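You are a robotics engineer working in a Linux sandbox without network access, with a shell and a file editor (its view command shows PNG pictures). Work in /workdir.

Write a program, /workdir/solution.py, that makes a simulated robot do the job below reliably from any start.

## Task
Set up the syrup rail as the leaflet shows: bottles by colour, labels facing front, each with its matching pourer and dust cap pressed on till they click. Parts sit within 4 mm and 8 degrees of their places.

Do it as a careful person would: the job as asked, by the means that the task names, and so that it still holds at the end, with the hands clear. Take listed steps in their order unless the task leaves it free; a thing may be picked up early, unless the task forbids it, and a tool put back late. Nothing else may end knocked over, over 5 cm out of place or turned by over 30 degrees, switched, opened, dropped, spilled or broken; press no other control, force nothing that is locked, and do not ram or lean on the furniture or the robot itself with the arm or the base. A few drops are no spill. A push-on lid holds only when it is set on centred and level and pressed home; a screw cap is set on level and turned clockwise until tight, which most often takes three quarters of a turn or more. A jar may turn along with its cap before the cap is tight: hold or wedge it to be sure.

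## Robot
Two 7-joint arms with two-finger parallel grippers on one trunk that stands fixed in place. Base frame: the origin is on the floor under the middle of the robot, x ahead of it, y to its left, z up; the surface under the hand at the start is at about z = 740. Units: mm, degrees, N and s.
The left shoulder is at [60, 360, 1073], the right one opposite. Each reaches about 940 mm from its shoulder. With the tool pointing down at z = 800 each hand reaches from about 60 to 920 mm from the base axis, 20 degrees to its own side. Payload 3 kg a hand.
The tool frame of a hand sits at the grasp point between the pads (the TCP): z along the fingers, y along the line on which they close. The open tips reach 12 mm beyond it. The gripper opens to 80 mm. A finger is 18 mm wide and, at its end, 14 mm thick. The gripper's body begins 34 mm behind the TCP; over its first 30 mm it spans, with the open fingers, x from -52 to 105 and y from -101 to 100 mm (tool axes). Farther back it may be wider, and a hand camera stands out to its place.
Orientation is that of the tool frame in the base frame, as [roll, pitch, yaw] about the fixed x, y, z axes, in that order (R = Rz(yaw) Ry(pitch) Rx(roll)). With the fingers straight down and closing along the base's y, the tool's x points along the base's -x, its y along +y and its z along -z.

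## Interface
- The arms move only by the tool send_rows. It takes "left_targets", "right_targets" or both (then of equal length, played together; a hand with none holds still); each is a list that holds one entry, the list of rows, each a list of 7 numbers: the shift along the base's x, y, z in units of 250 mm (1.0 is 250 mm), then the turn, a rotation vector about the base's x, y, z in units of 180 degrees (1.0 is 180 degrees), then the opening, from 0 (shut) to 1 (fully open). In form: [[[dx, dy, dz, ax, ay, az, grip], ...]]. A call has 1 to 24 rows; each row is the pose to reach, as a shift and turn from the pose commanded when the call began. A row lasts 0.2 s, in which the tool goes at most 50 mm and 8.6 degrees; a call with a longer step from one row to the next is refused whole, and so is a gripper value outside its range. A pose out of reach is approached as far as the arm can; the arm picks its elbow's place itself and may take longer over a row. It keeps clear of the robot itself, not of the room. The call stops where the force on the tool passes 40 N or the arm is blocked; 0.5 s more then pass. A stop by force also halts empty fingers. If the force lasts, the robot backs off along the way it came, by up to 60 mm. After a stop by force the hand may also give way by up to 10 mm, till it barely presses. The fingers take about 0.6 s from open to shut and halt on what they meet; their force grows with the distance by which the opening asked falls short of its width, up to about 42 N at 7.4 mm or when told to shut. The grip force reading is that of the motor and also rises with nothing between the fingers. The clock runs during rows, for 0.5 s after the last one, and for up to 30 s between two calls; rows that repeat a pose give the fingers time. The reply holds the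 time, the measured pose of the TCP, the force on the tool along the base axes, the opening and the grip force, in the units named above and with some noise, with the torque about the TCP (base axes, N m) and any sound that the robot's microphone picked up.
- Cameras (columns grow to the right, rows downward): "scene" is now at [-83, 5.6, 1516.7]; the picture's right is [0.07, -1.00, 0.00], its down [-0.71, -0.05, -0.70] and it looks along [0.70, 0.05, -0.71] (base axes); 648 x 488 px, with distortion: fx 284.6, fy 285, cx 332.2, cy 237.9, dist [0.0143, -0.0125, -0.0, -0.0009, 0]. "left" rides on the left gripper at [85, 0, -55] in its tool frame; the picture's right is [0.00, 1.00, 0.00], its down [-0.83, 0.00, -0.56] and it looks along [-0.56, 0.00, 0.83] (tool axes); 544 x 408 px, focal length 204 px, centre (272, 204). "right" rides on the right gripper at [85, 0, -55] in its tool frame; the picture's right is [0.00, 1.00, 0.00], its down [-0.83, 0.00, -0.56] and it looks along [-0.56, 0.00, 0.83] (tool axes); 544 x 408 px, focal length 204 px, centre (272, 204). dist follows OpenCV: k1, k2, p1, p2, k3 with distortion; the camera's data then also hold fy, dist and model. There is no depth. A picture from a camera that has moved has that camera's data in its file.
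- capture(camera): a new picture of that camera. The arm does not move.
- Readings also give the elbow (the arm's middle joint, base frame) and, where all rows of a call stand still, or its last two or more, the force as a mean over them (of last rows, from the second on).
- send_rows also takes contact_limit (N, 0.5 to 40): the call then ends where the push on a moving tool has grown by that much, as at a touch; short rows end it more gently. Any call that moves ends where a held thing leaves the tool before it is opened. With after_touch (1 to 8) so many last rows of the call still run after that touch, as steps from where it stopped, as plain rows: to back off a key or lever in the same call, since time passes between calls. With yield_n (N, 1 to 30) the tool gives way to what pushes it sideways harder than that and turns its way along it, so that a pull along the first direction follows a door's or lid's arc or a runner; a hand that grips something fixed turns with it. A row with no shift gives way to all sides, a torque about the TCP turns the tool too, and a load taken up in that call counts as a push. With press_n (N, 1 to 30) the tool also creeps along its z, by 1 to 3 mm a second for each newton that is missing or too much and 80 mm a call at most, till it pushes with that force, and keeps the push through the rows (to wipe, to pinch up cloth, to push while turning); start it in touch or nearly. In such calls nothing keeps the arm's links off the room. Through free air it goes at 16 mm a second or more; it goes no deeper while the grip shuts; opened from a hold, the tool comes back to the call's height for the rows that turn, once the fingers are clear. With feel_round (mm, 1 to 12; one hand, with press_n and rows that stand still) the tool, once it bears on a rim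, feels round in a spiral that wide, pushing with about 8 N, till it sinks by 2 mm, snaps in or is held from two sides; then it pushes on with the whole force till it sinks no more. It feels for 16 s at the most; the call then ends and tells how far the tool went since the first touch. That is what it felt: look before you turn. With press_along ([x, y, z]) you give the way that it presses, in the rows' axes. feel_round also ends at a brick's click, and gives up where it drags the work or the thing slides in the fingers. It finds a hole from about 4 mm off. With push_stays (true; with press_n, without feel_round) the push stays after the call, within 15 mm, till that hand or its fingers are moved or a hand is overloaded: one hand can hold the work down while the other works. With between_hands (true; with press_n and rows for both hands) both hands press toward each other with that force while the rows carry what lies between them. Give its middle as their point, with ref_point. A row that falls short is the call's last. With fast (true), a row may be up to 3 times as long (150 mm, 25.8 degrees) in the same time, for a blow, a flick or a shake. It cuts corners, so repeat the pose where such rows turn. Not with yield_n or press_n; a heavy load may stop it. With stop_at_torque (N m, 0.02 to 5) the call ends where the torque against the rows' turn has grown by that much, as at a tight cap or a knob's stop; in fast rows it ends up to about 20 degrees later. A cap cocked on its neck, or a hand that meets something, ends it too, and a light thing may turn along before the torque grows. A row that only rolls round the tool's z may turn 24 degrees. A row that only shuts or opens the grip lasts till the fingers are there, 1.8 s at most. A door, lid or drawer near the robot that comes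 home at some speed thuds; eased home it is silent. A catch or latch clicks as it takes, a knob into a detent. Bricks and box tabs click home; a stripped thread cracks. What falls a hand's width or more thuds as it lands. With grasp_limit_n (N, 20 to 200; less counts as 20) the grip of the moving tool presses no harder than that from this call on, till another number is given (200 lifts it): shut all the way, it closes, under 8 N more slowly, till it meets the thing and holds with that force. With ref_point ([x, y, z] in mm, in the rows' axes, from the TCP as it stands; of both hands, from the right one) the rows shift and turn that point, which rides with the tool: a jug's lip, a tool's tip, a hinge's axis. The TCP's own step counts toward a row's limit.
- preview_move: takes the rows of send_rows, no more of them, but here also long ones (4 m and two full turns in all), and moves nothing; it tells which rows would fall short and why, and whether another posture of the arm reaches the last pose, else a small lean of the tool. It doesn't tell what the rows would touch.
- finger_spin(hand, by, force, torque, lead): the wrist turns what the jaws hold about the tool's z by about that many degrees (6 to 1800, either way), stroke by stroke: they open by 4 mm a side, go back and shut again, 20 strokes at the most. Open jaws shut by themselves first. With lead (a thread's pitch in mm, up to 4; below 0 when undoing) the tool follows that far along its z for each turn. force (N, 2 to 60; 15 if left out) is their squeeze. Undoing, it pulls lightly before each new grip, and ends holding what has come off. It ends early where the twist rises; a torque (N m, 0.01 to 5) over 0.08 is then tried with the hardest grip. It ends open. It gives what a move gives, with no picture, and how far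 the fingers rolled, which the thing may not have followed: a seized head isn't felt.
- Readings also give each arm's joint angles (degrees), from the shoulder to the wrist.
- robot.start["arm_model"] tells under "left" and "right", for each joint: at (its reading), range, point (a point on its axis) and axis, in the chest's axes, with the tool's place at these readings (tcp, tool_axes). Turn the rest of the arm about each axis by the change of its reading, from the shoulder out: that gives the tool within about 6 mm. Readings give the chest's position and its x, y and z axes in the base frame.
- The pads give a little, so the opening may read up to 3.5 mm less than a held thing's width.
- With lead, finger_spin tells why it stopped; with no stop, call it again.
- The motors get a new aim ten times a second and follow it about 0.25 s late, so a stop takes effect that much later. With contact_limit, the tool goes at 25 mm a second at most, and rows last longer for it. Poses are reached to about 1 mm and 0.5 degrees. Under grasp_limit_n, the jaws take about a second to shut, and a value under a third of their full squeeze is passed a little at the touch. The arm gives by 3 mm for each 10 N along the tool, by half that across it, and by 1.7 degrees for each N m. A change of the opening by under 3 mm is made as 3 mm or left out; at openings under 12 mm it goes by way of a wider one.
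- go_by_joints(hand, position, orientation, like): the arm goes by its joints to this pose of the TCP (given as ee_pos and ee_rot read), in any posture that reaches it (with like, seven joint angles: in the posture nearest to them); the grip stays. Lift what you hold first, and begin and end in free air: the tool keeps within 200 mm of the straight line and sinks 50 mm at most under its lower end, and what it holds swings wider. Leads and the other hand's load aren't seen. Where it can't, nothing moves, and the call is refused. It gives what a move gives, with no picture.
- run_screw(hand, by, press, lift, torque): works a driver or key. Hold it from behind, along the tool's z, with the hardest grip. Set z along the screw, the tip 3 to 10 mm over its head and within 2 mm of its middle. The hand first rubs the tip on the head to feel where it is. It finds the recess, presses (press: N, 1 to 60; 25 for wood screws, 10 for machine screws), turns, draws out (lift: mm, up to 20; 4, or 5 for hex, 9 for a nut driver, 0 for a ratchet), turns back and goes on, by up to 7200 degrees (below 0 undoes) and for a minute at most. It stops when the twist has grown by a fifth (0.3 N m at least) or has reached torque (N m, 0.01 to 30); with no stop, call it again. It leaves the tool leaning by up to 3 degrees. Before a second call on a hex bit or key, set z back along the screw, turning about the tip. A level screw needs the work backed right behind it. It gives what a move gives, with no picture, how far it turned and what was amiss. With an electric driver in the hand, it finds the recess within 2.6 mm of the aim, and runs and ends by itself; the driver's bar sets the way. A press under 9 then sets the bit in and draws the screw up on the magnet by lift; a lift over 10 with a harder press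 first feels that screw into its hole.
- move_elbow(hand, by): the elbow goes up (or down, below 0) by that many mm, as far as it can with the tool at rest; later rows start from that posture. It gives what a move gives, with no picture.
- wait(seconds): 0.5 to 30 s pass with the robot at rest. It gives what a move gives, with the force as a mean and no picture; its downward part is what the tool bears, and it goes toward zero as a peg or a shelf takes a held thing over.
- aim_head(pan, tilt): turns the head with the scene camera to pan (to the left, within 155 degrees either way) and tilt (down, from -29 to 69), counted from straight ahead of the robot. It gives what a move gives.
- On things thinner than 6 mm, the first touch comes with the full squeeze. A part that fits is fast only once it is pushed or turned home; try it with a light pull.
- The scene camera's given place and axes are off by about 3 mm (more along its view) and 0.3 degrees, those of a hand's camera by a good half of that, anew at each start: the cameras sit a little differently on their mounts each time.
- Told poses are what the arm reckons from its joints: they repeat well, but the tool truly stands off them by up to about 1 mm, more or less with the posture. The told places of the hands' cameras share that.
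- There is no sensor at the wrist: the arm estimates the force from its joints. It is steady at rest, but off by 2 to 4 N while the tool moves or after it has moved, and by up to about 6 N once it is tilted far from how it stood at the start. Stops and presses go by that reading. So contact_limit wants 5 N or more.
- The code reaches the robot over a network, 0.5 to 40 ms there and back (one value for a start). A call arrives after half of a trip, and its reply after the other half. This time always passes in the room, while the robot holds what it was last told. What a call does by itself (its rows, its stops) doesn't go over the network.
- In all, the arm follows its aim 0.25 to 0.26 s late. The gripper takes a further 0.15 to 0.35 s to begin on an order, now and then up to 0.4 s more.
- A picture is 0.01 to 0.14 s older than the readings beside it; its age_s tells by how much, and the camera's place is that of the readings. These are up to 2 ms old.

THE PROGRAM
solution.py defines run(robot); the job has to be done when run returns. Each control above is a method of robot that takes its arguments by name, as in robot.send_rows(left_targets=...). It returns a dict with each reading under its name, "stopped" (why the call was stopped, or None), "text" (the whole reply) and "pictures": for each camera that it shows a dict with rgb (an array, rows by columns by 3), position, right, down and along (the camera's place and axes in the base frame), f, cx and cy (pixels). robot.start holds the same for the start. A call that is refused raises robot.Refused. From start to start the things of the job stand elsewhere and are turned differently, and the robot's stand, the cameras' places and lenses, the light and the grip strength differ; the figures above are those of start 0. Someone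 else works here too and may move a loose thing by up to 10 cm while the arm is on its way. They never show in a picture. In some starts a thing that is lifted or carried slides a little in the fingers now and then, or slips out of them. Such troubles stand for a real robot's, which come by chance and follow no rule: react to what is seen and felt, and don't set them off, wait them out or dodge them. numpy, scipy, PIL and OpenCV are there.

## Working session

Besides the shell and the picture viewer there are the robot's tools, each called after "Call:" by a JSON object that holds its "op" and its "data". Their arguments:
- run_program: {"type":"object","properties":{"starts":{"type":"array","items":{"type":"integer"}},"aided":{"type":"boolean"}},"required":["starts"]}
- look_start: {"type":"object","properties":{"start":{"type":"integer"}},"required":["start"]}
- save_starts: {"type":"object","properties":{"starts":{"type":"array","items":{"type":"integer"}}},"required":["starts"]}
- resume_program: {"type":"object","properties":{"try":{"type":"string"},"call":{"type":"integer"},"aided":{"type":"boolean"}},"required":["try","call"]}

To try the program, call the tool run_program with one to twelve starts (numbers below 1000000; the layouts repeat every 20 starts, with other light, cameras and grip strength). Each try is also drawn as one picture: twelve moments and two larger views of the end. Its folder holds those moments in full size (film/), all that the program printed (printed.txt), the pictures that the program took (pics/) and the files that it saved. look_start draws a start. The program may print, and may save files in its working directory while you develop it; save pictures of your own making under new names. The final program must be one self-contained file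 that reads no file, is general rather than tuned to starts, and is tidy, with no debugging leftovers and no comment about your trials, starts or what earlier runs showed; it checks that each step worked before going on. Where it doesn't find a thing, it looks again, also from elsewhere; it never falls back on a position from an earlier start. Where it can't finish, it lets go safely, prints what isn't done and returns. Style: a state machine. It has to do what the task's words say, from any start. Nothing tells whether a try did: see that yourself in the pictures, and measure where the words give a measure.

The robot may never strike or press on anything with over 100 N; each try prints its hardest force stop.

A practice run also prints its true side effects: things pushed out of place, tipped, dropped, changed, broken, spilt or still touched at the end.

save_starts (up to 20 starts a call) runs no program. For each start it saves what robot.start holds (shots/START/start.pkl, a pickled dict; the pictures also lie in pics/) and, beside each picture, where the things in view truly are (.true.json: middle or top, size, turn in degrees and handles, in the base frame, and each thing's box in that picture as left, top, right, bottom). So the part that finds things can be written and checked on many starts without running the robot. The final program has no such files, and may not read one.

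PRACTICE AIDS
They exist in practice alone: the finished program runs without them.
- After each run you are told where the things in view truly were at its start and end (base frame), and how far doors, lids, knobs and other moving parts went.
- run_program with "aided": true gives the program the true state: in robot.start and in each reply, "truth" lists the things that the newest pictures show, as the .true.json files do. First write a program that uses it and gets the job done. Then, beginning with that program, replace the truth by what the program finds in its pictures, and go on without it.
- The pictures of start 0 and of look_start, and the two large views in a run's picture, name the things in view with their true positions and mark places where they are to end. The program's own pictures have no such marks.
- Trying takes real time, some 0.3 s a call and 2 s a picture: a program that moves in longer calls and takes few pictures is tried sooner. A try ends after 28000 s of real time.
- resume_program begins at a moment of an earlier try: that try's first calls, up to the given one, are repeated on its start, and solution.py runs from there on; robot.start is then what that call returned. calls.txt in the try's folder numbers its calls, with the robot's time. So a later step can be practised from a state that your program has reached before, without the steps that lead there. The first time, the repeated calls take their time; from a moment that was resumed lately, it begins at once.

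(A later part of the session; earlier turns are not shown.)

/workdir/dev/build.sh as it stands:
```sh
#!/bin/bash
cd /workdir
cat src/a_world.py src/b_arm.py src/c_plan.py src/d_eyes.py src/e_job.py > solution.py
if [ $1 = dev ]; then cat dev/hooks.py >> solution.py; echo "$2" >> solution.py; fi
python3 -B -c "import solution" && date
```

```bash
cd /workdir; cat src/e_job.py
```

```text
# --------------------------------------------------------------------------------------
# The job
# --------------------------------------------------------------------------------------

State = enum.Enum("State", "START SURVEY READ_TAGS SEARCH CHOOSE EXAMINE READ_LABEL PLAN APPROACH GRASP CARRY INSERT "
                           "PRESS RELEASE VERIFY RECOVER LET_GO INSPECT FINISH DONE")

MOST_TRIES, MOST_HITCHES = 7, 40
OVERVIEWS = ((480.0, 230.0), (560.0, 130.0), (420.0, 330.0), (600.0, 300.0))  # for the left hand; the right mirrors it
OVERVIEW_HEIGHT = 1130.0
ROUTE_SLACKS = (0.0, 5.0)
OVERTRAVEL = 9.0
PRESS_FORCES = (20.0, 26.0, 30.0)
HOPS = [(0.0, 0.0)] + [tuple(radius * heading(angle)[:2]) for radius, count in ((2.5, 6), (5.0, 10))
                       for angle in np.arange(count) * 360.0 / count]


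class Job:
    def __init__(self, robot):
        self.robot = robot
        self.world = World()
        self.arms = [Arm(robot, side) for side in ("left", "right")]
        self.planner = Planner(self.world, self.arms)
        self.eyes = Eyes(robot, self.world)
        self.arm = self.part = self.transfer = self.way_back = None
        self.overview, self.surveyed, self.lost_at = [], False, None
        self.put_off = set()
        self.surveys = self.hitches = 0

    def run(self):
        state = State.START
        while state is not State.DONE:
            try:
                state = getattr(self, state.name.lower())()
            except (Hitch, self.robot.Refused) as hitch:
                print(f"{state.name.lower()}, {self.part or 'table'}: {hitch}")
                self.hitches += 1
                holding = self.arm and self.arm.held
                state = State.RECOVER if holding or self.hitches < MOST_HITCHES else State.FINISH

    # Getting somewhere, and looking.

    def way(self, arm, start, goal, gap, load, before=(), after=()):
        """A route that both the planner and the robot's own preview accept, or None."""
        for slack in ROUTE_SLACKS:
            for route in itertools.islice(self.planner.routes(arm, start, goal, gap, load, slack), 3):
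                for other in self.arms:
                    if other is not arm and arm is self.arm:
                        self.park(other)
                if arm.can_follow([*before, *route, *after]):
                    return route
        return None

    def go(self, arm, goal):
        load = arm.held and (arm.held, arm.held_base, arm.held_frame)
        route = self.way(arm, arm.pose, goal, arm.gap, load)
        if route:
            arm.move(*route)
            arm.raise_elbow()
        return route is not None

    def park(self, arm):
        if not (arm.parked or self.go(arm, arm.park_pose)):
            arm.move(raised(arm.pose, OVERVIEW_HEIGHT - arm.place[2]))
        if arm.turned_over or not arm.parked:
            arm.swing_to_rest()

    def travel(self, arm, goal):
        """Brings an arm to a pose, with the other one out of the way. Returns whether there was a way."""
        self.arm = arm
        return self.go(arm, goal)

    def look_at(self, target, distances, preference, but=()):
        for arm, pose in self.planner.viewpoints(target, distances, preference, but)[:12]:
            if self.travel(arm, pose):
                if arm.gap < FULL_GAP - 5.0:
                    arm.set_gap(FULL_GAP)
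                return self.eyes.look(arm)
        raise Hitch("no place to look from")

    def lose(self, thing, why):
        """Gives up trusting what is known of the table."""
        self.surveyed, self.lost_at = False, thing.base
        if isinstance(thing, Part):
            thing.base, thing.done, thing.label_known, thing.disturbed = None, False, False, True
        raise Hitch(why)

    def check_neighbours(self, view):
        near = [part for part in self.world.parts.values() if part.base is not None and not part.done
                and part is not self.part and np.linalg.norm(part.base - view.gripper.base) < 300.0]
        for part in self.eyes.absent([view], near):
            self.lose(part, f"the {part} is not where it was")

    def check_hand(self):
        view = self.eyes.look(self.arm)
        if not (self.arm.grips(self.part) and self.eyes.locate_in_hand(view, self.arm)):
            raise Hitch("not seen in the hand")
        return view

    def put_pose(self):
        arm, goal = self.arm, self.transfer.goal
        azimuth = self.transfer.azimuth
        if self.part.kind == "bottle" and self.transfer.final:
            azimuth = arm.pose[3] + wrap(goal.facing - self.part.facing)
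        return arm.kinematics.within_twist(arm.pose_to_bring(goal, azimuth))

    # The states. Each returns the next one.

    def start(self):
        for arm in self.arms:
            arm.move(np.array([*arm.place[:2], OVERVIEW_HEIGHT, 0.0, 0.0]), arm.park_pose)
        return State.SURVEY

    def survey(self):
        """Looks over the whole table with all three cameras, each time from other places."""
        world, (x, y) = self.world, OVERVIEWS[self.surveys % len(OVERVIEWS)]
        self.arm, self.part, self.overview = None, None, []
        self.surveys += 1
        for arm in self.arms:
            self.park(arm)
        for arm in self.arms:
            arm.set_gap(FULL_GAP)
            arm.move(np.array([x, arm.kinematics.sense * y, OVERVIEW_HEIGHT, 0.0, 0.0]))
            self.overview.append(self.eyes.look(arm))
            arm.move(arm.park_pose)
        self.overview.append(self.eyes.look())
        for name, shade in (("rail", "steel"), ("tray", "wood"), ("leaflet", "paper")):
            if not self.eyes.find_block(self.overview, getattr(world, name), shade):
                raise Hitch(f"the {name} is not to be seen")
        for part in self.eyes.absent(self.overview, [part for part in world.parts.values() if not part.done]):
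            part.base, part.label_known, part.disturbed = None, False, True
        self.find_missing(self.overview, ["bottle"])
        return State.SEARCH if world.pockets else State.READ_TAGS

    def read_tags(self):
        """Looks closely at the rail, from one side and the other, until its tags are legible."""
        rail, views = self.world.rail, []
        facing = rail.facing
        for turn in (125.0, -55.0, 55.0, -125.0):
            views.append(self.look_at(rail.points((0, 0, 30)), (300.0, 380.0),
                                      lambda azimuth: abs(wrap(azimuth - facing - turn))))
            if self.eyes.locate(views, rail, 10.0) and self.eyes.read_tags(views):
                return State.SEARCH
        raise Hitch("the rail's tags can't be made out")

    def find_missing(self, views, kinds):
        for part in self.world.parts.values():
            if part.kind in kinds and part.base is None and self.eyes.find_part(views, part):
                if part.kind == "bottle" and not part.disturbed:
                    self.eyes.read_label(views, part)

    def search(self):
        """Looks closely where something was lost, or else at the tray, for the parts whose places aren't known."""
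        world = self.world
        target = world.tray.base if self.lost_at is None else self.lost_at
        view = self.look_at(np.array([*target[:2], TABLE_Z + 40.0]), (300.0, 360.0),
                            lambda azimuth: 0.2 * abs(wrap(azimuth - 70.0 * (self.surveys - 1))))
        self.find_missing([*self.overview, view], KINDS)
        pourers = [part.base for part in world.parts.values() if part.kind == "pourer" and part.base is not None]
        if self.surveys == 1:
            world.tray_holes = [world.tray.local(base) for base in pourers if world.tray.covers(base)]
        missing = [part for part in world.parts.values() if part.base is None and part.tries < MOST_TRIES]
        for part in missing:
            part.tries, part.disturbed = part.tries + 2, True
        self.surveyed = not missing
        if self.surveyed or self.surveys % 2:
            self.lost_at = None
        return State.CHOOSE

    def choose(self):
        """Takes the leaflet's steps in order, and within a step the farthest seat first."""
        world = self.world
        if not self.surveyed:
            return State.SURVEY
        for kind in KINDS:
            waiting = [part for part in world.parts.values() if part.kind == kind and not part.done
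                       and part.tries < MOST_TRIES and (kind == "bottle" or world.below(part).done)]
            if waiting:
                if self.put_off.issuperset(waiting):
                    self.put_off.clear()
                    for part in waiting:
                        part.tries, part.disturbed = part.tries + 2, True
                shoulders = np.array([arm.kinematics.shoulder for arm in self.arms])
                self.part = max(waiting, key=lambda part: (
                    part not in self.put_off, np.linalg.norm(world.seat(part).base - shoulders, axis=1).min()))
                if self.part.disturbed:
                    return State.EXAMINE
                unread = kind == "bottle" and not self.part.label_known and not self.part.fallen
                return State.READ_LABEL if unread else State.PLAN
        return State.INSPECT

    def examine(self):
        """Looks from two sides at a part that was disturbed, to tell whether it stands, or how it lies."""
        part = self.part
        distances = np.array([120.0, 180.0, 260.0]) + 5.0 * part.radius
        views = [self.look_at(part.middle, distances, np.zeros_like, [part])]
        across = self.arm.pose[3] + 90.0
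        views.append(self.look_at(part.middle, distances, lambda azimuth: abs(skew_of(azimuth - across)), [part]))
        if not self.eyes.find_part(views, part):
            part.tries += 1
            self.lose(part, "not where it seemed to be")
        part.disturbed = False
        part.done = part.clicked = part.clicked and self.world.on_seat(part)
        return State.CHOOSE

    def read_label(self):
        """Reads which way a bottle faces from one end of its label. If none can be seen, what is known stands."""
        part, world = self.part, self.world
        for sides in ((65.0, -65.0), (65.0, -65.0), (47.0,), (-47.0,)):
            view = self.look_at(part.at(75.0), (250.0, 300.0), but=[part], preference=lambda azimuth: 0.5 * np.min(
                [abs(wrap(azimuth + 180.0 - part.facing - side)) for side in sides], 0))
            if not self.eyes.locate([view], part, 20.0):
                self.lose(part, "not where it was")
            if self.eyes.read_label([view], part):
                break
        part.done = part.label_known and world.on_seat(part) and abs(wrap(part.facing - world.front)) < LABEL_TOLERANCE
        return State.CHOOSE if part.done or part.tries >= MOST_TRIES else State.PLAN

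    def plan(self):
        """Picks a grasp that serves both ends of the way, and brings the hand above it."""
        part = self.part
        for transfer in self.planner.transfers(part)[:16]:
            arm, lift = transfer.arm, LIFT[part.kind]
            axes, taken = tool_axes(*transfer.pick[3:]), part.squared(transfer.pick[3])
            load = part, axes.T @ (taken.base - transfer.pick[:3]), axes.T @ taken.frame
            turn = transfer.azimuth, transfer.pick[4] - lean_of(part.axis, transfer.pick[3])
            put = np.array([*(transfer.goal.base - tool_axes(*turn) @ load[1]), *turn])
            put = arm.kinematics.within_twist(put)
            ends = raised(transfer.pick, lift), raised(put, lift)
            if (next(self.planner.routes(arm, *ends, part.shape.width, load), None) and self.travel(arm, ends[0])
                    and self.way(arm, *ends, part.shape.width, load, [transfer.pick, ends[0]], [put])):
                self.transfer = transfer
                return State.APPROACH
        self.put_off.add(part)
        return State.CHOOSE

    def approach(self):
        """Makes sure, from just above, that the part and its neighbours are still where they were."""
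        arm, part, expected, pick = self.arm, self.part, copy.copy(self.part), self.transfer.pick
        arm.set_gap(part.shape.opening)
        view = self.eyes.look(arm)
        if not self.eyes.locate([view], part, 20.0):
            part.tries += 1
            self.lose(part, "not where it was")
        self.check_neighbours(view)
        turn = wrap(part.facing - expected.facing)
        if np.linalg.norm(part.base - expected.base) > 6.0 or abs(turn) > 8.0:
            part.label_known, part.disturbed = False, True
            part.tries += 1
            return State.CHOOSE
        self.transfer.pick = self.planner.grasp_pose(part, pick[3] + turn, pick[4] - lean_of(expected.axis, pick[3]))
        return State.GRASP

    def grasp(self):
        arm, part, pick = self.arm, self.part, self.transfer.pick
        part.tries += 1
        arm.move(raised(pick, LIFT[part.kind]))
        if arm.lower(pick, step=5.0, limit=7.0):
            raise Hitch("touched something on the way down")
        arm.set_gap(0.0)
        if not arm.grips(part):
            raise Hitch(f"the fingers closed to {arm.gap:.1f} mm")
        taken, across = part.squared(pick[3]), arm.axes[:, 1]
        part.base, part.frame = taken.base - across * ((taken.grip_point - arm.place) @ across), taken.frame
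        self.way_back = replace(self.transfer, goal=copy.copy(part), azimuth=pick[3], final=False)
        arm.hold(part)
        if part.kind != "bottle" and self.world.on_seat(part):
            return State.PRESS
        arm.move(raised(pick, LIFT[part.kind]), step=12.0)
        self.check_hand()
        return State.CARRY

    def carry(self):
        """Brings the part above its goal, and measures both there, unless the hand lies level and hides the goal."""
        arm, part = self.arm, self.part
        for _ in range(4):
            above = raised(self.put_pose(), LIFT[part.kind])
            if not self.travel(arm, above):
                raise Hitch("no way to its place")
            view = self.check_hand()
            if self.transfer.final and not part.fallen:
                self.check_neighbours(view)
                if not self.eyes.locate([view], self.world.below(part), 8.0):
                    self.lose(self.world.below(part), "its place is not where it was")
                self.transfer.goal = self.world.seat(part)
            if abs(raised(self.put_pose(), LIFT[part.kind]) - above).max() < 4.0:
                return State.INSERT
        raise Hitch("it does not keep still in the hand")

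    def insert(self):
        """Lowers the part till it touches. If it stands on a rim, tries again a little aside."""
        arm, part, goal = self.arm, self.part, self.transfer.goal
        for hop in HOPS:
            pose = self.put_pose() + [*hop, 0, 0, 0]
            arm.move(raised(pose, part.shape.entry + 6.0), step=12.0)
            part.clicked = False
            if not arm.lower(raised(pose, -OVERTRAVEL)) and self.transfer.final:
                break
            if part.base[2] - goal.base[2] < part.shape.entry / 3:
                return State.PRESS if self.transfer.final and part.kind != "bottle" else State.RELEASE
            arm.move(raised(arm.pose, 6.0))
            self.check_hand()
        self.lose(self.world.below(part) if self.transfer.final else self.world.tray, "it does not go in")

    def press(self):
        for force in PRESS_FORCES:
            self.arm.press(force)
            if self.part.clicked:
                break
        return State.RELEASE

    def release(self):
        arm, part, goal = self.arm, self.part, self.transfer.goal
        arm.held = None
        part.base, part.frame = np.array([*part.base[:2], goal.base[2]]), spin(part.facing - goal.facing) @ goal.frame
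        arm.set_gap(part.shape.opening)
        arm.back_off(LIFT[part.kind])
        return State.VERIFY

    def verify(self):
        """A pourer or cap is done if it clicked and is seen on its seat. For a bottle the label decides."""
        part = self.part
        self.put_off.clear()
        if not self.eyes.locate([self.eyes.look(self.arm)], part, 8.0):
            self.lose(part, "not where it was set down")
        if part.kind == "bottle" and not part.fallen and self.surveyed:
            return State.READ_LABEL
        part.done = part.clicked = part.clicked and self.world.on_seat(part)
        return State.CHOOSE

    def recover(self):
        """Puts back what is still held; else draws the hand clear and looks for what it lost."""
        arm, part = self.arm, self.part
        if arm and part:
            self.planner.balked.append(arm.pose)
        if arm and arm.held and arm.grips(part):
            if self.transfer is self.way_back:
                return State.LET_GO
            self.transfer = self.way_back
            arm.back_off(45.0)
            return State.CARRY
        if arm and part and part.base is not None:
            arm.held, part.label_known, part.disturbed = None, False, True
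            part.base, part.frame = self.world.settled(part, part.base), spin(part.facing)
            arm.set_gap(part.shape.opening)
            arm.back_off(45.0)
            if not self.eyes.locate([self.eyes.look(arm)], part, 20.0):
                self.lose(part, "not where it was")
        return State.CHOOSE

    def let_go(self):
        """Sets down what the hand holds right where it is."""
        arm, part = self.arm, self.part
        arm.held = None
        arm.lower(raised(arm.pose, TABLE_Z - part.base[2] - 4.0), step=5.0)
        arm.set_gap(part.shape.opening)
        arm.back_off(LIFT[part.kind])
        self.lose(part, "set down on the way")

    def inspect(self):
        """Looks at the finished rail from the front. What is amiss from two sides is done again."""
        world, self.part = self.world, None
        doubted = [part for part in world.parts.values() if part.done]
        for turn in (30.0, -30.0):
            if doubted:
                view = self.look_at(world.rail.points((0, 0, 150)), (330.0, 400.0),
                                    lambda azimuth: abs(wrap(azimuth + 180.0 - world.front - turn)))
                doubted = self.eyes.absent([view], doubted)
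        for part in doubted:
            self.lose(part, f"the {part} is no longer on its seat")
        return State.FINISH

    def finish(self):
        self.arm = None
        for arm in self.arms:
            try:
                self.park(arm)
            except (Hitch, self.robot.Refused) as hitch:
                print(f"finish: {hitch}")
        missing = [str(part) for part in self.world.parts.values() if not part.done]
        print("Not done: " + ", ".join(missing) if missing else "The syrup rail is set up.")
        return State.DONE


def run(robot):
    Job(robot).run()
```

```bash
cd /workdir; dev/build.sh dev "MOVE={'bottle':.35,'pourer':.25,'cap':.25}; MOVE_BLOCKS=[('other',1),('rail',0),('tray',6),('rail',8),('other',11),('rail',12)]; STUCK=1; SEED=2; NPRINT=0"; cat dev/hooks.py
```

```text
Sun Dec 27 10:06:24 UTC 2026

# ---------------- development hooks (not part of the final program) ----------------
import pickle, time, traceback, builtins
np.set_printoptions(precision=1, suppress=True, linewidth=200)
DBG=[]
def dbg(*a): DBG.append(' '.join(map(str,a)))
NP=[0]; NPRINT=4
def print(*a):
    dbg('!!',*a); NP[0]+=1; t=' '.join(map(str,a))
    if NP[0]<=NPRINT or t.startswith(('Not done','The syrup','cpu')): builtins.print(t[:140])
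NAMES={'red':'grenadine','green':'mint','yellow':'banana','blue':'curacao','purple':'violet'}
def tname(p): return {'bottle':f'small {NAMES[p.colour]} bottle','pourer':f'{p.colour} pourer','cap':f'{p.colour} dust cap'}[p.kind]
MID={'bottle':84,'pourer':15.75,'cap':13}
FITS=[]; _fit=fit
def fit(*a,**k):
    r=_fit(*a,**k); FITS.append(r[1]); return r
DROP={'bottle':0,'pourer':0,'cap':0}; SEED=0; DROP_ROWS=8; OPEN=False; MOVE={'bottle':0,'pourer':0,'cap':0}; MOVE_BLOCKS=[]; STUCK=0
class Spy:
    def __init__(s,robot):
        s._r=robot; s.start=robot.start; s.Refused=robot.Refused; s.log=[]; s.job=None; s.state=''; s.n=0; s.t=0
    def __getattr__(s,name):
        f=getattr(s._r,name)
        def g(**kw):
            s.n+=1
            r=f(**kw); s.t=r.get('time_s',s.t)
            if name=='capture':
                j=s.job; arm={a.side:a for a in j.arms}.get(kw['camera'])
                s.log.append(dict(n=s.n,cam=kw['camera'],state=s.state,part=str(j.part),truth=r.get('truth'),
                    arm=arm and dict(place=arm.place,axes=arm.axes,gap=arm.gap,shift=arm.camera_shift,held=arm.held and (str(arm.held),arm.held_base,arm.held_frame)),
                    parts={str(p):(p.base,p.frame,p.done) for p in j.world.parts.values()},
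                    blocks={k:(None if b.base is None else np.array([*b.base[:2],b.facing])) for k in ('rail','tray','leaflet') for b in [getattr(j.world,k)]},pockets=dict(j.world.pockets)))
                dbg('    #%d picture'%s.n,kw['camera'])
            elif name=='preview_move':
                if 'short' in r['text']: dbg('    #%d'%s.n,r['text'])
            else:
                extra=[('touch' if 'as much as was asked' in l else l[:200]) for l in r['text'].split('\n') if l and not any(l.startswith(k) for k in ('left_','right_','chest','head','time_s','left joints','right joints','stops so far','truth'))]
                side=kw.get('hand') or ('left' if 'left_targets' in kw else 'right')
                dbg('    #%d'%s.n,name[:4],side[0],np.array(r[side+'_ee_pos']),'q',np.round(r[side+'_joint angles']).astype(int),'F',np.array(r[side+'_ft_force']),'gap',r[side+'_finger_gap'],*extra)
            return r
        return g
def run(robot):
    spy=Spy(robot); job=Job(spy); spy.job=job
    for st in State:
        n=st.name.lower()
        if hasattr(job,n):
            def mk(f,n):
                def g():
                    spy.state=n
                    if n=='approach':
                        t=job.transfer; dbg('#%d t=%.0f'%(spy.n,spy.t),job.part,t.arm.side,'pick',t.pick,'az %.0f'%wrap(t.azimuth),'cost %.0f'%t.cost,'' if t.final else 'RELAY %s'%t.goal.base)
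                    else: dbg('  [%s]'%n)
                    return f()
                return g
            setattr(job,n,mk(getattr(job,n),n))
    def wrap_eyes(n):
        f=getattr(job.eyes,n)
        def g(views,*a):
            th=a[0] if a else None
            if n=='locate_in_hand': th=th.held
            old=None if not isinstance(th,Thing) or th.base is None else th.base.copy(); del FITS[:]
            r=f(views,*a); msg=''
            if isinstance(th,Thing) and th.base is not None:
                msg='%s %s %.1f d %s'%(th if isinstance(th,Part) else type(th).__name__,th.base,th.facing,None if old is None else th.base-old)
                t=isinstance(th,Part) and {x['name']:x for x in spy.log[-1]['truth'] or []}.get(tname(th))
                if t:
                    msg+=' ERR %s'%(th.at(MID[th.kind])-t['centre'])+(' yaw %.1f'%wrap(th.facing+90-t['yaw']) if th.kind=='bottle' else '')+(' tilt %d est %.0f'%(t['tilt'],math.degrees(math.acos(min(1,th.axis[2])))) if t['tilt'] or th.lies else '')
            dbg('      %s'%n,[str(p) for p in r] if n=='absent' else r,msg,'s',' '.join('%.2f'%s for s in FITS))
            return r
        setattr(job.eyes,n,g)
    for n in('locate','absent','read_tags','read_label','locate_in_hand'): wrap_eyes(n)
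    rng=np.random.default_rng(int(abs(robot.start['left_ee_pos'][0])*10+abs(robot.start['right_ee_pos'][1])*1000)+SEED)
    drops={p for p in job.world.parts.values() if rng.random()<DROP[p.kind]}
    carry0=job.carry
    def carry():
        arm,p=job.arm,job.part
        if p in drops:
            drops.discard(p); load=(p,arm.held_base,arm.held_frame)
            route=job.way(arm,arm.pose,raised(job.put_pose(),LIFT[p.kind]),arm.gap,load)
            if OPEN:
                spots=job.planner.stops(replace(p,fallen=False,kind='cap' if p.kind!='bottle' else 'bottle')); rng.shuffle(spots)
                for s in spots:
                    for _ in range(8):
                        goal=np.array([*(s+[*rng.uniform(-30,30,2),p.shape.grip_height+(50 if p.kind=='bottle' else 70)]),arm.pose[3]+rng.uniform(-90,90),arm.pose[4]+rng.choice([-1,1])*(28 if p.kind=='bottle' else 40)])
                        gg=arm.kinematics.within_twist(goal); _,jj,ja=arm.kinematics.solve(gg[None])
                        if job.planner.clearance(job.planner.obstacles(p),gg,jj[0],ja[0],50.,load)>20 and job.go(arm,goal):
                            arm.set_gap(p.shape.width+14); arm.set_gap(p.shape.width+14); arm.back_off(30.); arm.set_gap(0.); raise Hitch('INJECTED drop in the open')
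            poses=path_of_poses([arm.pose,*route],35.,7.)[:20]; k=rng.integers(0,max(1,min(len(poses)-2,DROP_ROWS)))
            rows=arm.rows(poses[:k+3])
            for r in rows[k:]: r[6]=(p.shape.width+12)/80
            arm.send(rows); arm.aim_place,arm.aim_axes=arm.place,arm.axes; arm.set_gap(0.)
            raise Hitch('INJECTED drop at row %d'%k)
        return carry0()
    job.carry=carry
    movers={p for p in job.world.parts.values() if rng.random()<MOVE[p.kind]}; w=job.world
    def shift_belief(things,what):
        for _ in range(200):
            d=heading(rng.uniform(0,360))*rng.uniform(8,100); rest=np.vstack([t.skin() for t in w.things(*things) if not (things[0].__class__ is Part and things[0].kind!='bottle' and t is w.tray)])[:,:2]
            pts=np.vstack([t.skin()[::7] for t in things])[:,:2]+d[:2]
            if min(np.linalg.norm(rest-q,axis=1).min() for q in pts)>12:
                for t in things: t.base=t.base+d
                if len(things)==1 and isinstance(things[0],Part): things[0].base=w.settled(things[0],things[0].base)
                dbg('!! INJECTED belief shift',what,d); return
    plan0=job.plan; blocks=set(MOVE_BLOCKS)
    def plan():
        p=job.part; n=sum(q.done for q in w.parts.values())
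        if p in movers: movers.discard(p); shift_belief([p],p)
        if ('tray',n) in blocks: blocks.discard(('tray',n)); shift_belief([w.tray]+[q for q in w.parts.values() if q.base is not None and w.tray.covers(q.base)],'tray')
        if ('rail',n) in blocks: blocks.discard(('rail',n)); shift_belief([w.rail]+[q for q in w.parts.values() if q.done],'rail')
        if ('other',n) in blocks:
            blocks.discard(('other',n)); q=[q for q in w.parts.values() if q.kind==p.kind and q is not p and not q.done][0]; shift_belief([q],q)
        return plan0()
    job.plan=plan
    go0=job.go; stuck=[STUCK]
    def go(arm,goal):
        if goal is arm.park_pose and stuck[0] and not arm.held: stuck[0]-=1; dbg('!! INJECTED no way to rest'); return False
        return go0(arm,goal)
    job.go=go
    t0=time.process_time()
    try: job.run()
    finally:
        pickle.dump(spy.log,open('log.pkl','wb')); print('cpu %.0f s, %d pictures'%(time.process_time()-t0,len(spy.log)))
        open('debug.txt','w').write('\n'.join(DBG)+'\n')
```

```bash
cd /workdir; cat src/c_plan.py
```

```text
# --------------------------------------------------------------------------------------
# Planning: where the hand fits, which grasp serves both ends of a transfer, which way to go
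# --------------------------------------------------------------------------------------

GRASP_SPINS = np.arange(0.0, 360.0, 15.0)
MOST_SKEW = 30.0
LIFT = {"bottle": 55.0, "pourer": 45.0, "cap": 45.0}
LEAST_CLEARANCE, TRAVEL_CLEARANCE = 1.5, 22.0
RELAY_COST, SWITCH_COST, BALKED_COST = 70.0, 8.0, 50.0
RISES = (30.0, 60.0, 100.0, 140.0, 190.0)
POSE_WEIGHTS, CORNER_COST = np.array([1.0, 1.0, 1.0, 1.5, 2.0]), 40.0
VIEW_TILTS = {-15.0: 14.0, 0.0: 0.0, 15.0: 3.0}  # with their costs: steep views show little of upright faces


class Obstacles:
    """The things on the table as points, to be held against the hand, the arm and the load."""

    def __init__(self, things):
        self.points = np.vstack([thing.skin() for thing in things])
        self.low = np.concatenate([np.full(len(thing.skin()), isinstance(thing, Block)) for thing in things])

    def distances(self, pose, gap, joints, joint_axes):
        """How far each point is from the hand and the arm, and the hand from the table."""
        axes, boxes = tool_axes(pose[3], pose[4]), gripper_boxes(gap)
        local = (self.points - pose[:3]) @ axes
        local[:, 1] = abs(local[:, 1])
        near = (abs(local[:, 0] - 30) < 125) & (local[:, 1] < 145) & (local[:, 2] < 55)
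        outside = np.maximum(boxes[:, 0::2] - local[near, None], local[near, None] - boxes[:, 1::2])
        distance = np.full(len(local), 40.0)
        distance[near] = outside.max(2).min(1)
        elbow, wrist, across = joints[3], joints[5], joint_axes[5] * WRIST_HALF_LENGTH
        forearm_end = wrist + 100.0 * unit(elbow - wrist)
        high = self.points[:, 2] > min(wrist[2], elbow[2]) - 170.0
        links = np.minimum(segment_distance(self.points[high], wrist - across, wrist + across) - WRIST_RADIUS,
                           segment_distance(self.points[high], forearm_end, elbow) - FOREARM_RADIUS)
        distance[high] = np.minimum(distance[high], links)
        lowest = min((box_corners(boxes) @ axes[2]).min() + pose[2], wrist[2] - abs(across[2]) - WRIST_RADIUS)
        return distance, lowest - TABLE_Z

    def load_clearance(self, part):
        offset = self.points - part.base
        height = offset @ part.axis
        radius = np.linalg.norm(offset - height[:, None] * part.axis, axis=1)
        heights, radii = np.array(part.shape.outline).T
        beyond = np.maximum(heights[0] - height, height - heights[-1])
        ends = part.base[2] + heights[[0, -1]] * part.axis[2] - radii.max() * np.hypot(*part.axis[:2])
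        return min(np.maximum(radius - radii.max(), beyond).min(), ends.min() - TABLE_Z)

    def sight_clearance(self, eye, target):
        return segment_distance(self.points[~self.low], eye, target + 25.0 * unit(eye - target)).min()


@dataclass
class Transfer:
    arm: Arm
    pick: np.ndarray   # the tool pose at which the part is grasped
    goal: Part         # the part as it is to be set down
    azimuth: float     # of the tool as it sets the part down
    final: bool        # whether that is its seat, or a stop on the way
    cost: float


class Planner:
    def __init__(self, world, arms):
        self.world, self.arms = world, arms
        self.balked = []  # tool poses at which something went wrong

    def obstacles(self, *but):
        return Obstacles(self.world.things(*but))

    def pose_costs(self, arm, poses, gap, lift, obstacles, target):
        """How awkward each pose is; infinite where the hand can't get there from above."""
        poses = arm.kinematics.within_twist(poses)
        room, joints, joint_axes = arm.kinematics.solve(np.vstack([poses, raised(poses, lift)]))
        room = room.reshape(2, -1).min(0)
        costs = np.full(len(poses), np.inf)
        for i in np.flatnonzero(room > 0):
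            pose = poses[i]
            distance, over_table = obstacles.distances(pose, gap, joints[i], joint_axes[i])
            if min(distance.min(), over_table) < LEAST_CLEARANCE:
                continue
            eye = pose[:3] + tool_axes(pose[3], pose[4]) @ CAMERA_PLACE + UP * lift / 2
            costs[i] = (0.4 * abs(pose[4]) + 0.5 * max(pose[4], 0.0) + 0.6 * max(0.0, 25.0 - room[i])
                        + 2.5 * max(0.0, 14.0 - distance[~obstacles.low].min())
                        + 0.5 * max(0.0, 16.0 - obstacles.sight_clearance(eye, target))
                        + 0.02 * abs(arm.kinematics.twist(pose))
                        + sum(BALKED_COST for other in self.balked
                              if math.dist(pose[:2], other[:2]) < 10.0 and abs(skew_of(pose[3] - other[3])) < 35.0))
        return costs, poses

    def grasp_pose(self, part, azimuth, tilt):
        """The tool on a part's axis, or as much higher as keeps the finger tips off what it rests on."""
        point = part.grip_point
        tilt += lean_of(part.axis, azimuth)
        tips = (box_corners(FINGER_BOXES[:1]) @ tool_axes(azimuth, tilt)[2]).min()
        return np.array([*point[:2], max(point[2], self.world.surface(point) - tips + 2.0), azimuth, tilt])

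    def grasps(self, arm, part, obstacles):
        """Costs and poses of the grasps of a part, by tilt and by spin from the way that it faces.

        A part that lies may be taken a little askew: the jaws turn it square as they close.
        """
        point, tilts, skews = part.grip_point, part.shape.tilts, abs(skew_of(GRASP_SPINS)) * part.lies
        costs, poses = np.full((len(tilts), len(GRASP_SPINS)), np.inf), np.zeros((len(tilts), len(GRASP_SPINS), 5))
        if np.linalg.norm(point - arm.kinematics.shoulder) < 1000.0:
            fits = skews <= MOST_SKEW
            chosen = [self.grasp_pose(part, part.facing + turn, tilt) for tilt in tilts for turn in GRASP_SPINS[fits]]
            found = self.pose_costs(arm, chosen, part.shape.opening, LIFT[part.kind], obstacles, point)
            costs[:, fits], poses[:, fits] = found[0].reshape(len(tilts), -1), found[1].reshape(len(tilts), -1, 5)
        return costs + skews, poses

    def stops(self, part):
        """Places where a part can be set down on the way, to be taken anew."""
        world = self.world
        others = [p for p in world.parts.values() if p is not part and p.base is not None]
        if part.kind == "pourer":
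            holes = map(world.tray.points, world.tray_holes)
            return [hole for hole in holes if all(np.linalg.norm(p.base - hole) > 25 for p in others)]
        taken = np.vstack([thing.skin() for thing in world.things(part)])[:, :2]
        spots = np.array(list(itertools.product(range(400, 780, 25), range(-250, 520, 25), [TABLE_Z])))
        free = np.array([np.linalg.norm(taken - spot[:2], axis=1).min() for spot in spots])
        way = segment_distance(spots, part.base, world.seat(part).base + UP)
        reach = np.array([np.linalg.norm(spots[:, :2] - arm.kinematics.shoulder[:2], axis=1) for arm in self.arms])
        reach = reach.min(0) if part.kind == "bottle" else reach.max(0)
        merit = 3.0 * np.minimum(free, 110.0) - 0.3 * way - abs(reach - 640.0)
        chosen = []
        for i in np.argsort(-merit):
            if free[i] > 60.0 and len(chosen) < 3 and all(np.linalg.norm(spots[i] - c) > 80 for c in chosen):
                chosen.append(spots[i])
        return chosen

    def transfers(self, part):
        """Ways to move a part toward its seat, the best first."""
        obstacles, seat = self.obstacles(part), self.world.seat(part)
        at_seat = self.obstacles(part, *([] if part.kind == "bottle" else [self.world.below(part)]))
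        keyed = part.kind == "bottle"
        picks = {arm: self.grasps(arm, part, obstacles) for arm in self.arms}
        found = []

        def costs_at(goal, around):
            """Each by arm: of this grasp, and of a later one when the part has stood upright."""
            costs = {fallen: {arm: self.grasps(arm, replace(goal, fallen=fallen), around)[0] for arm in self.arms}
                     for fallen in {part.fallen, False}}
            return costs[part.fallen], costs[False]

        def consider(arm, costs, goal, final):
            """costs[tilt, spin at the pick, spin at the put]"""
            for tilt, layer in enumerate(costs):
                for first, second in zip(*np.unravel_index(np.argsort(layer, axis=None)[:3], layer.shape)):
                    if np.isfinite(layer[first, second]):
                        target = goal(first, second)
                        azimuth = seat.facing + GRASP_SPINS[second] if final else GRASP_SPINS[second]
                        found.append(Transfer(arm, picks[arm][1][tilt, first], target, azimuth, final,
                                              layer[first, second] + (SWITCH_COST if arm.parked else 0.0)))

        same_spin = np.where(np.eye(len(GRASP_SPINS)), 0.0, np.inf if keyed else 0.0)
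        puts, later_puts = costs_at(seat, at_seat)
        for arm in self.arms if part.label_known or not keyed else ():
            consider(arm, picks[arm][0][:, :, None] + puts[arm][:, None, :] + same_spin, lambda *_: seat, True)
        if min((transfer.cost for transfer in found), default=np.inf) > RELAY_COST:
            for base in self.stops(part):
                there, later_picks = costs_at(part.moved(base, np.eye(3)), obstacles)
                # The cost of going on from the stop, for each way that the part may face there.
                onward = np.array([min((np.roll(later_picks[arm], -turn, 1)[:, :, None] + later_puts[arm][:, None, :]
                                        + same_spin).min() for arm in self.arms) for turn in range(len(GRASP_SPINS))])
                index = np.arange(len(GRASP_SPINS))
                onward = onward[(index[None, :] - index[:, None]) % len(index)] + RELAY_COST / 2
                for arm in self.arms:
                    consider(arm, picks[arm][0][:, :, None] + there[arm][:, None, :] + onward,
                             lambda first, second: part.moved(base, spin(GRASP_SPINS[second] - GRASP_SPINS[first])),
                             False)
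        return sorted(found, key=lambda transfer: transfer.cost)

    def viewpoints(self, target, distances, preference, but=()):
        """Arms and tool poses from which a hand camera looks at a point, the best first.

        preference gives a cost for each azimuth of the camera.
        """
        obstacles, in_the_way = self.obstacles(), self.obstacles(*but)
        choices = np.array(list(itertools.product(np.arange(0.0, 360.0, 15.0), VIEW_TILTS, distances)))
        choices = choices[np.isfinite(preference(choices[:, 0]))]
        azimuth, tilt, distance = choices.T
        axes = tool_axes(azimuth, tilt)
        eyes = target - distance[:, None] * (axes @ CAMERA_ALONG)
        found = []
        for arm in self.arms:
            poses = arm.kinematics.within_twist(np.column_stack([eyes - axes @ CAMERA_PLACE, azimuth, tilt]))
            room, joints, joint_axes = arm.kinematics.solve(poses)
            for i in np.flatnonzero(room > 3.0):
                if self.clearance(obstacles, poses[i], joints[i], joint_axes[i], FULL_GAP, None) > TRAVEL_CLEARANCE:
                    cost = (preference(azimuth[i]) + VIEW_TILTS[tilt[i]] + 0.1 * distance[i]
                            + 0.6 * max(0.0, 25.0 - room[i]) + 0.03 * abs(poses[i, 3] - arm.pose[3])
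                            + 2.0 * max(0.0, 30.0 - in_the_way.sight_clearance(eyes[i], target))
                            + (SWITCH_COST if arm.parked else 0.0))
                    found.append((cost, arm, poses[i]))
        return [(arm, pose) for _, arm, pose in sorted(found, key=lambda entry: entry[0])]

    def routes(self, arm, start, goal, gap, load, slack=0.0):
        """Ways that are clear and in reach, as lists of corners, the shortest first.

        load is the carried part, if any, with its base and frame in the tool's axes.
        slack is given up from the margins, of the joints (degrees) and to the things (mm).
        """
        kinematics, shoulder = arm.kinematics, arm.kinematics.shoulder[:2]
        goal = kinematics.within_twist(goal)
        obstacles = self.obstacles(*([load[0]] if load else []))

        def passable(poses, upright=False):
            # Near its ends the way may come as close to things as the ends themselves do.
            from_ends = np.minimum(*(np.linalg.norm((poses - end) * POSE_WEIGHTS, axis=1) for end in (start, goal)))
            needed = np.minimum(TRAVEL_CLEARANCE - slack, 5.0 + 0.4 * (from_ends - slack).clip(0.0))
            for pose, room, joints, joint_axes, way, need in zip(poses, *kinematics.solve(poses), from_ends, needed):
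                yield (room >= -slack or way < 25.0) and (
                    upright or self.clearance(obstacles, pose, joints, joint_axes, gap, load) >= need)

        stops = [raised(end, rise) for end in (start, goal) for rise in RISES]
        for share, radius, height in itertools.product((0.0, 0.5, 1.0), (480.0, 620.0), (1030.0, 1130.0)):
            pose = start + share * (goal - start)
            stops.append(np.array([*(shoulder + radius * unit(pose[:2] - shoulder)), height, *pose[3:]]))
        stops = np.array(stops)
        nodes = np.vstack([start, goal, stops[list(passable(stops))]])
        lengths = np.linalg.norm((nodes[:, None] - nodes) * POSE_WEIGHTS, axis=2) + CORNER_COST
        checked = set()
        while (before := dijkstra(lengths, indices=1, return_predecessors=True)[1])[0] >= 0:
            path = [0]
            while path[-1] != 1:
                path.append(before[path[-1]])
            legs = list(zip(path, path[1:]))
            for a, b in legs:
                upright = abs(nodes[a] - nodes[b])[[0, 1, 3, 4]].max() < 3.0
                if (a, b) not in checked and not all(passable(line_of_poses(nodes[a], nodes[b], 15.0, 6.0), upright)):
                    break
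                checked.add((a, b))
            else:
                yield list(nodes[path[1:]])
                a, b = max(legs, key=lambda leg: lengths[leg])
            lengths[a, b] = lengths[b, a] = np.inf

    @staticmethod
    def clearance(obstacles, pose, joints, joint_axes, gap, load):
        distance, over_table = obstacles.distances(pose, gap, joints, joint_axes)
        least = min(distance.min(), over_table)
        if load:
            part, base, frame = load
            axes = tool_axes(pose[3], pose[4])
            least = min(least, obstacles.load_clearance(part.moved(pose[:3] + axes @ base, axes @ frame)))
        return least
```

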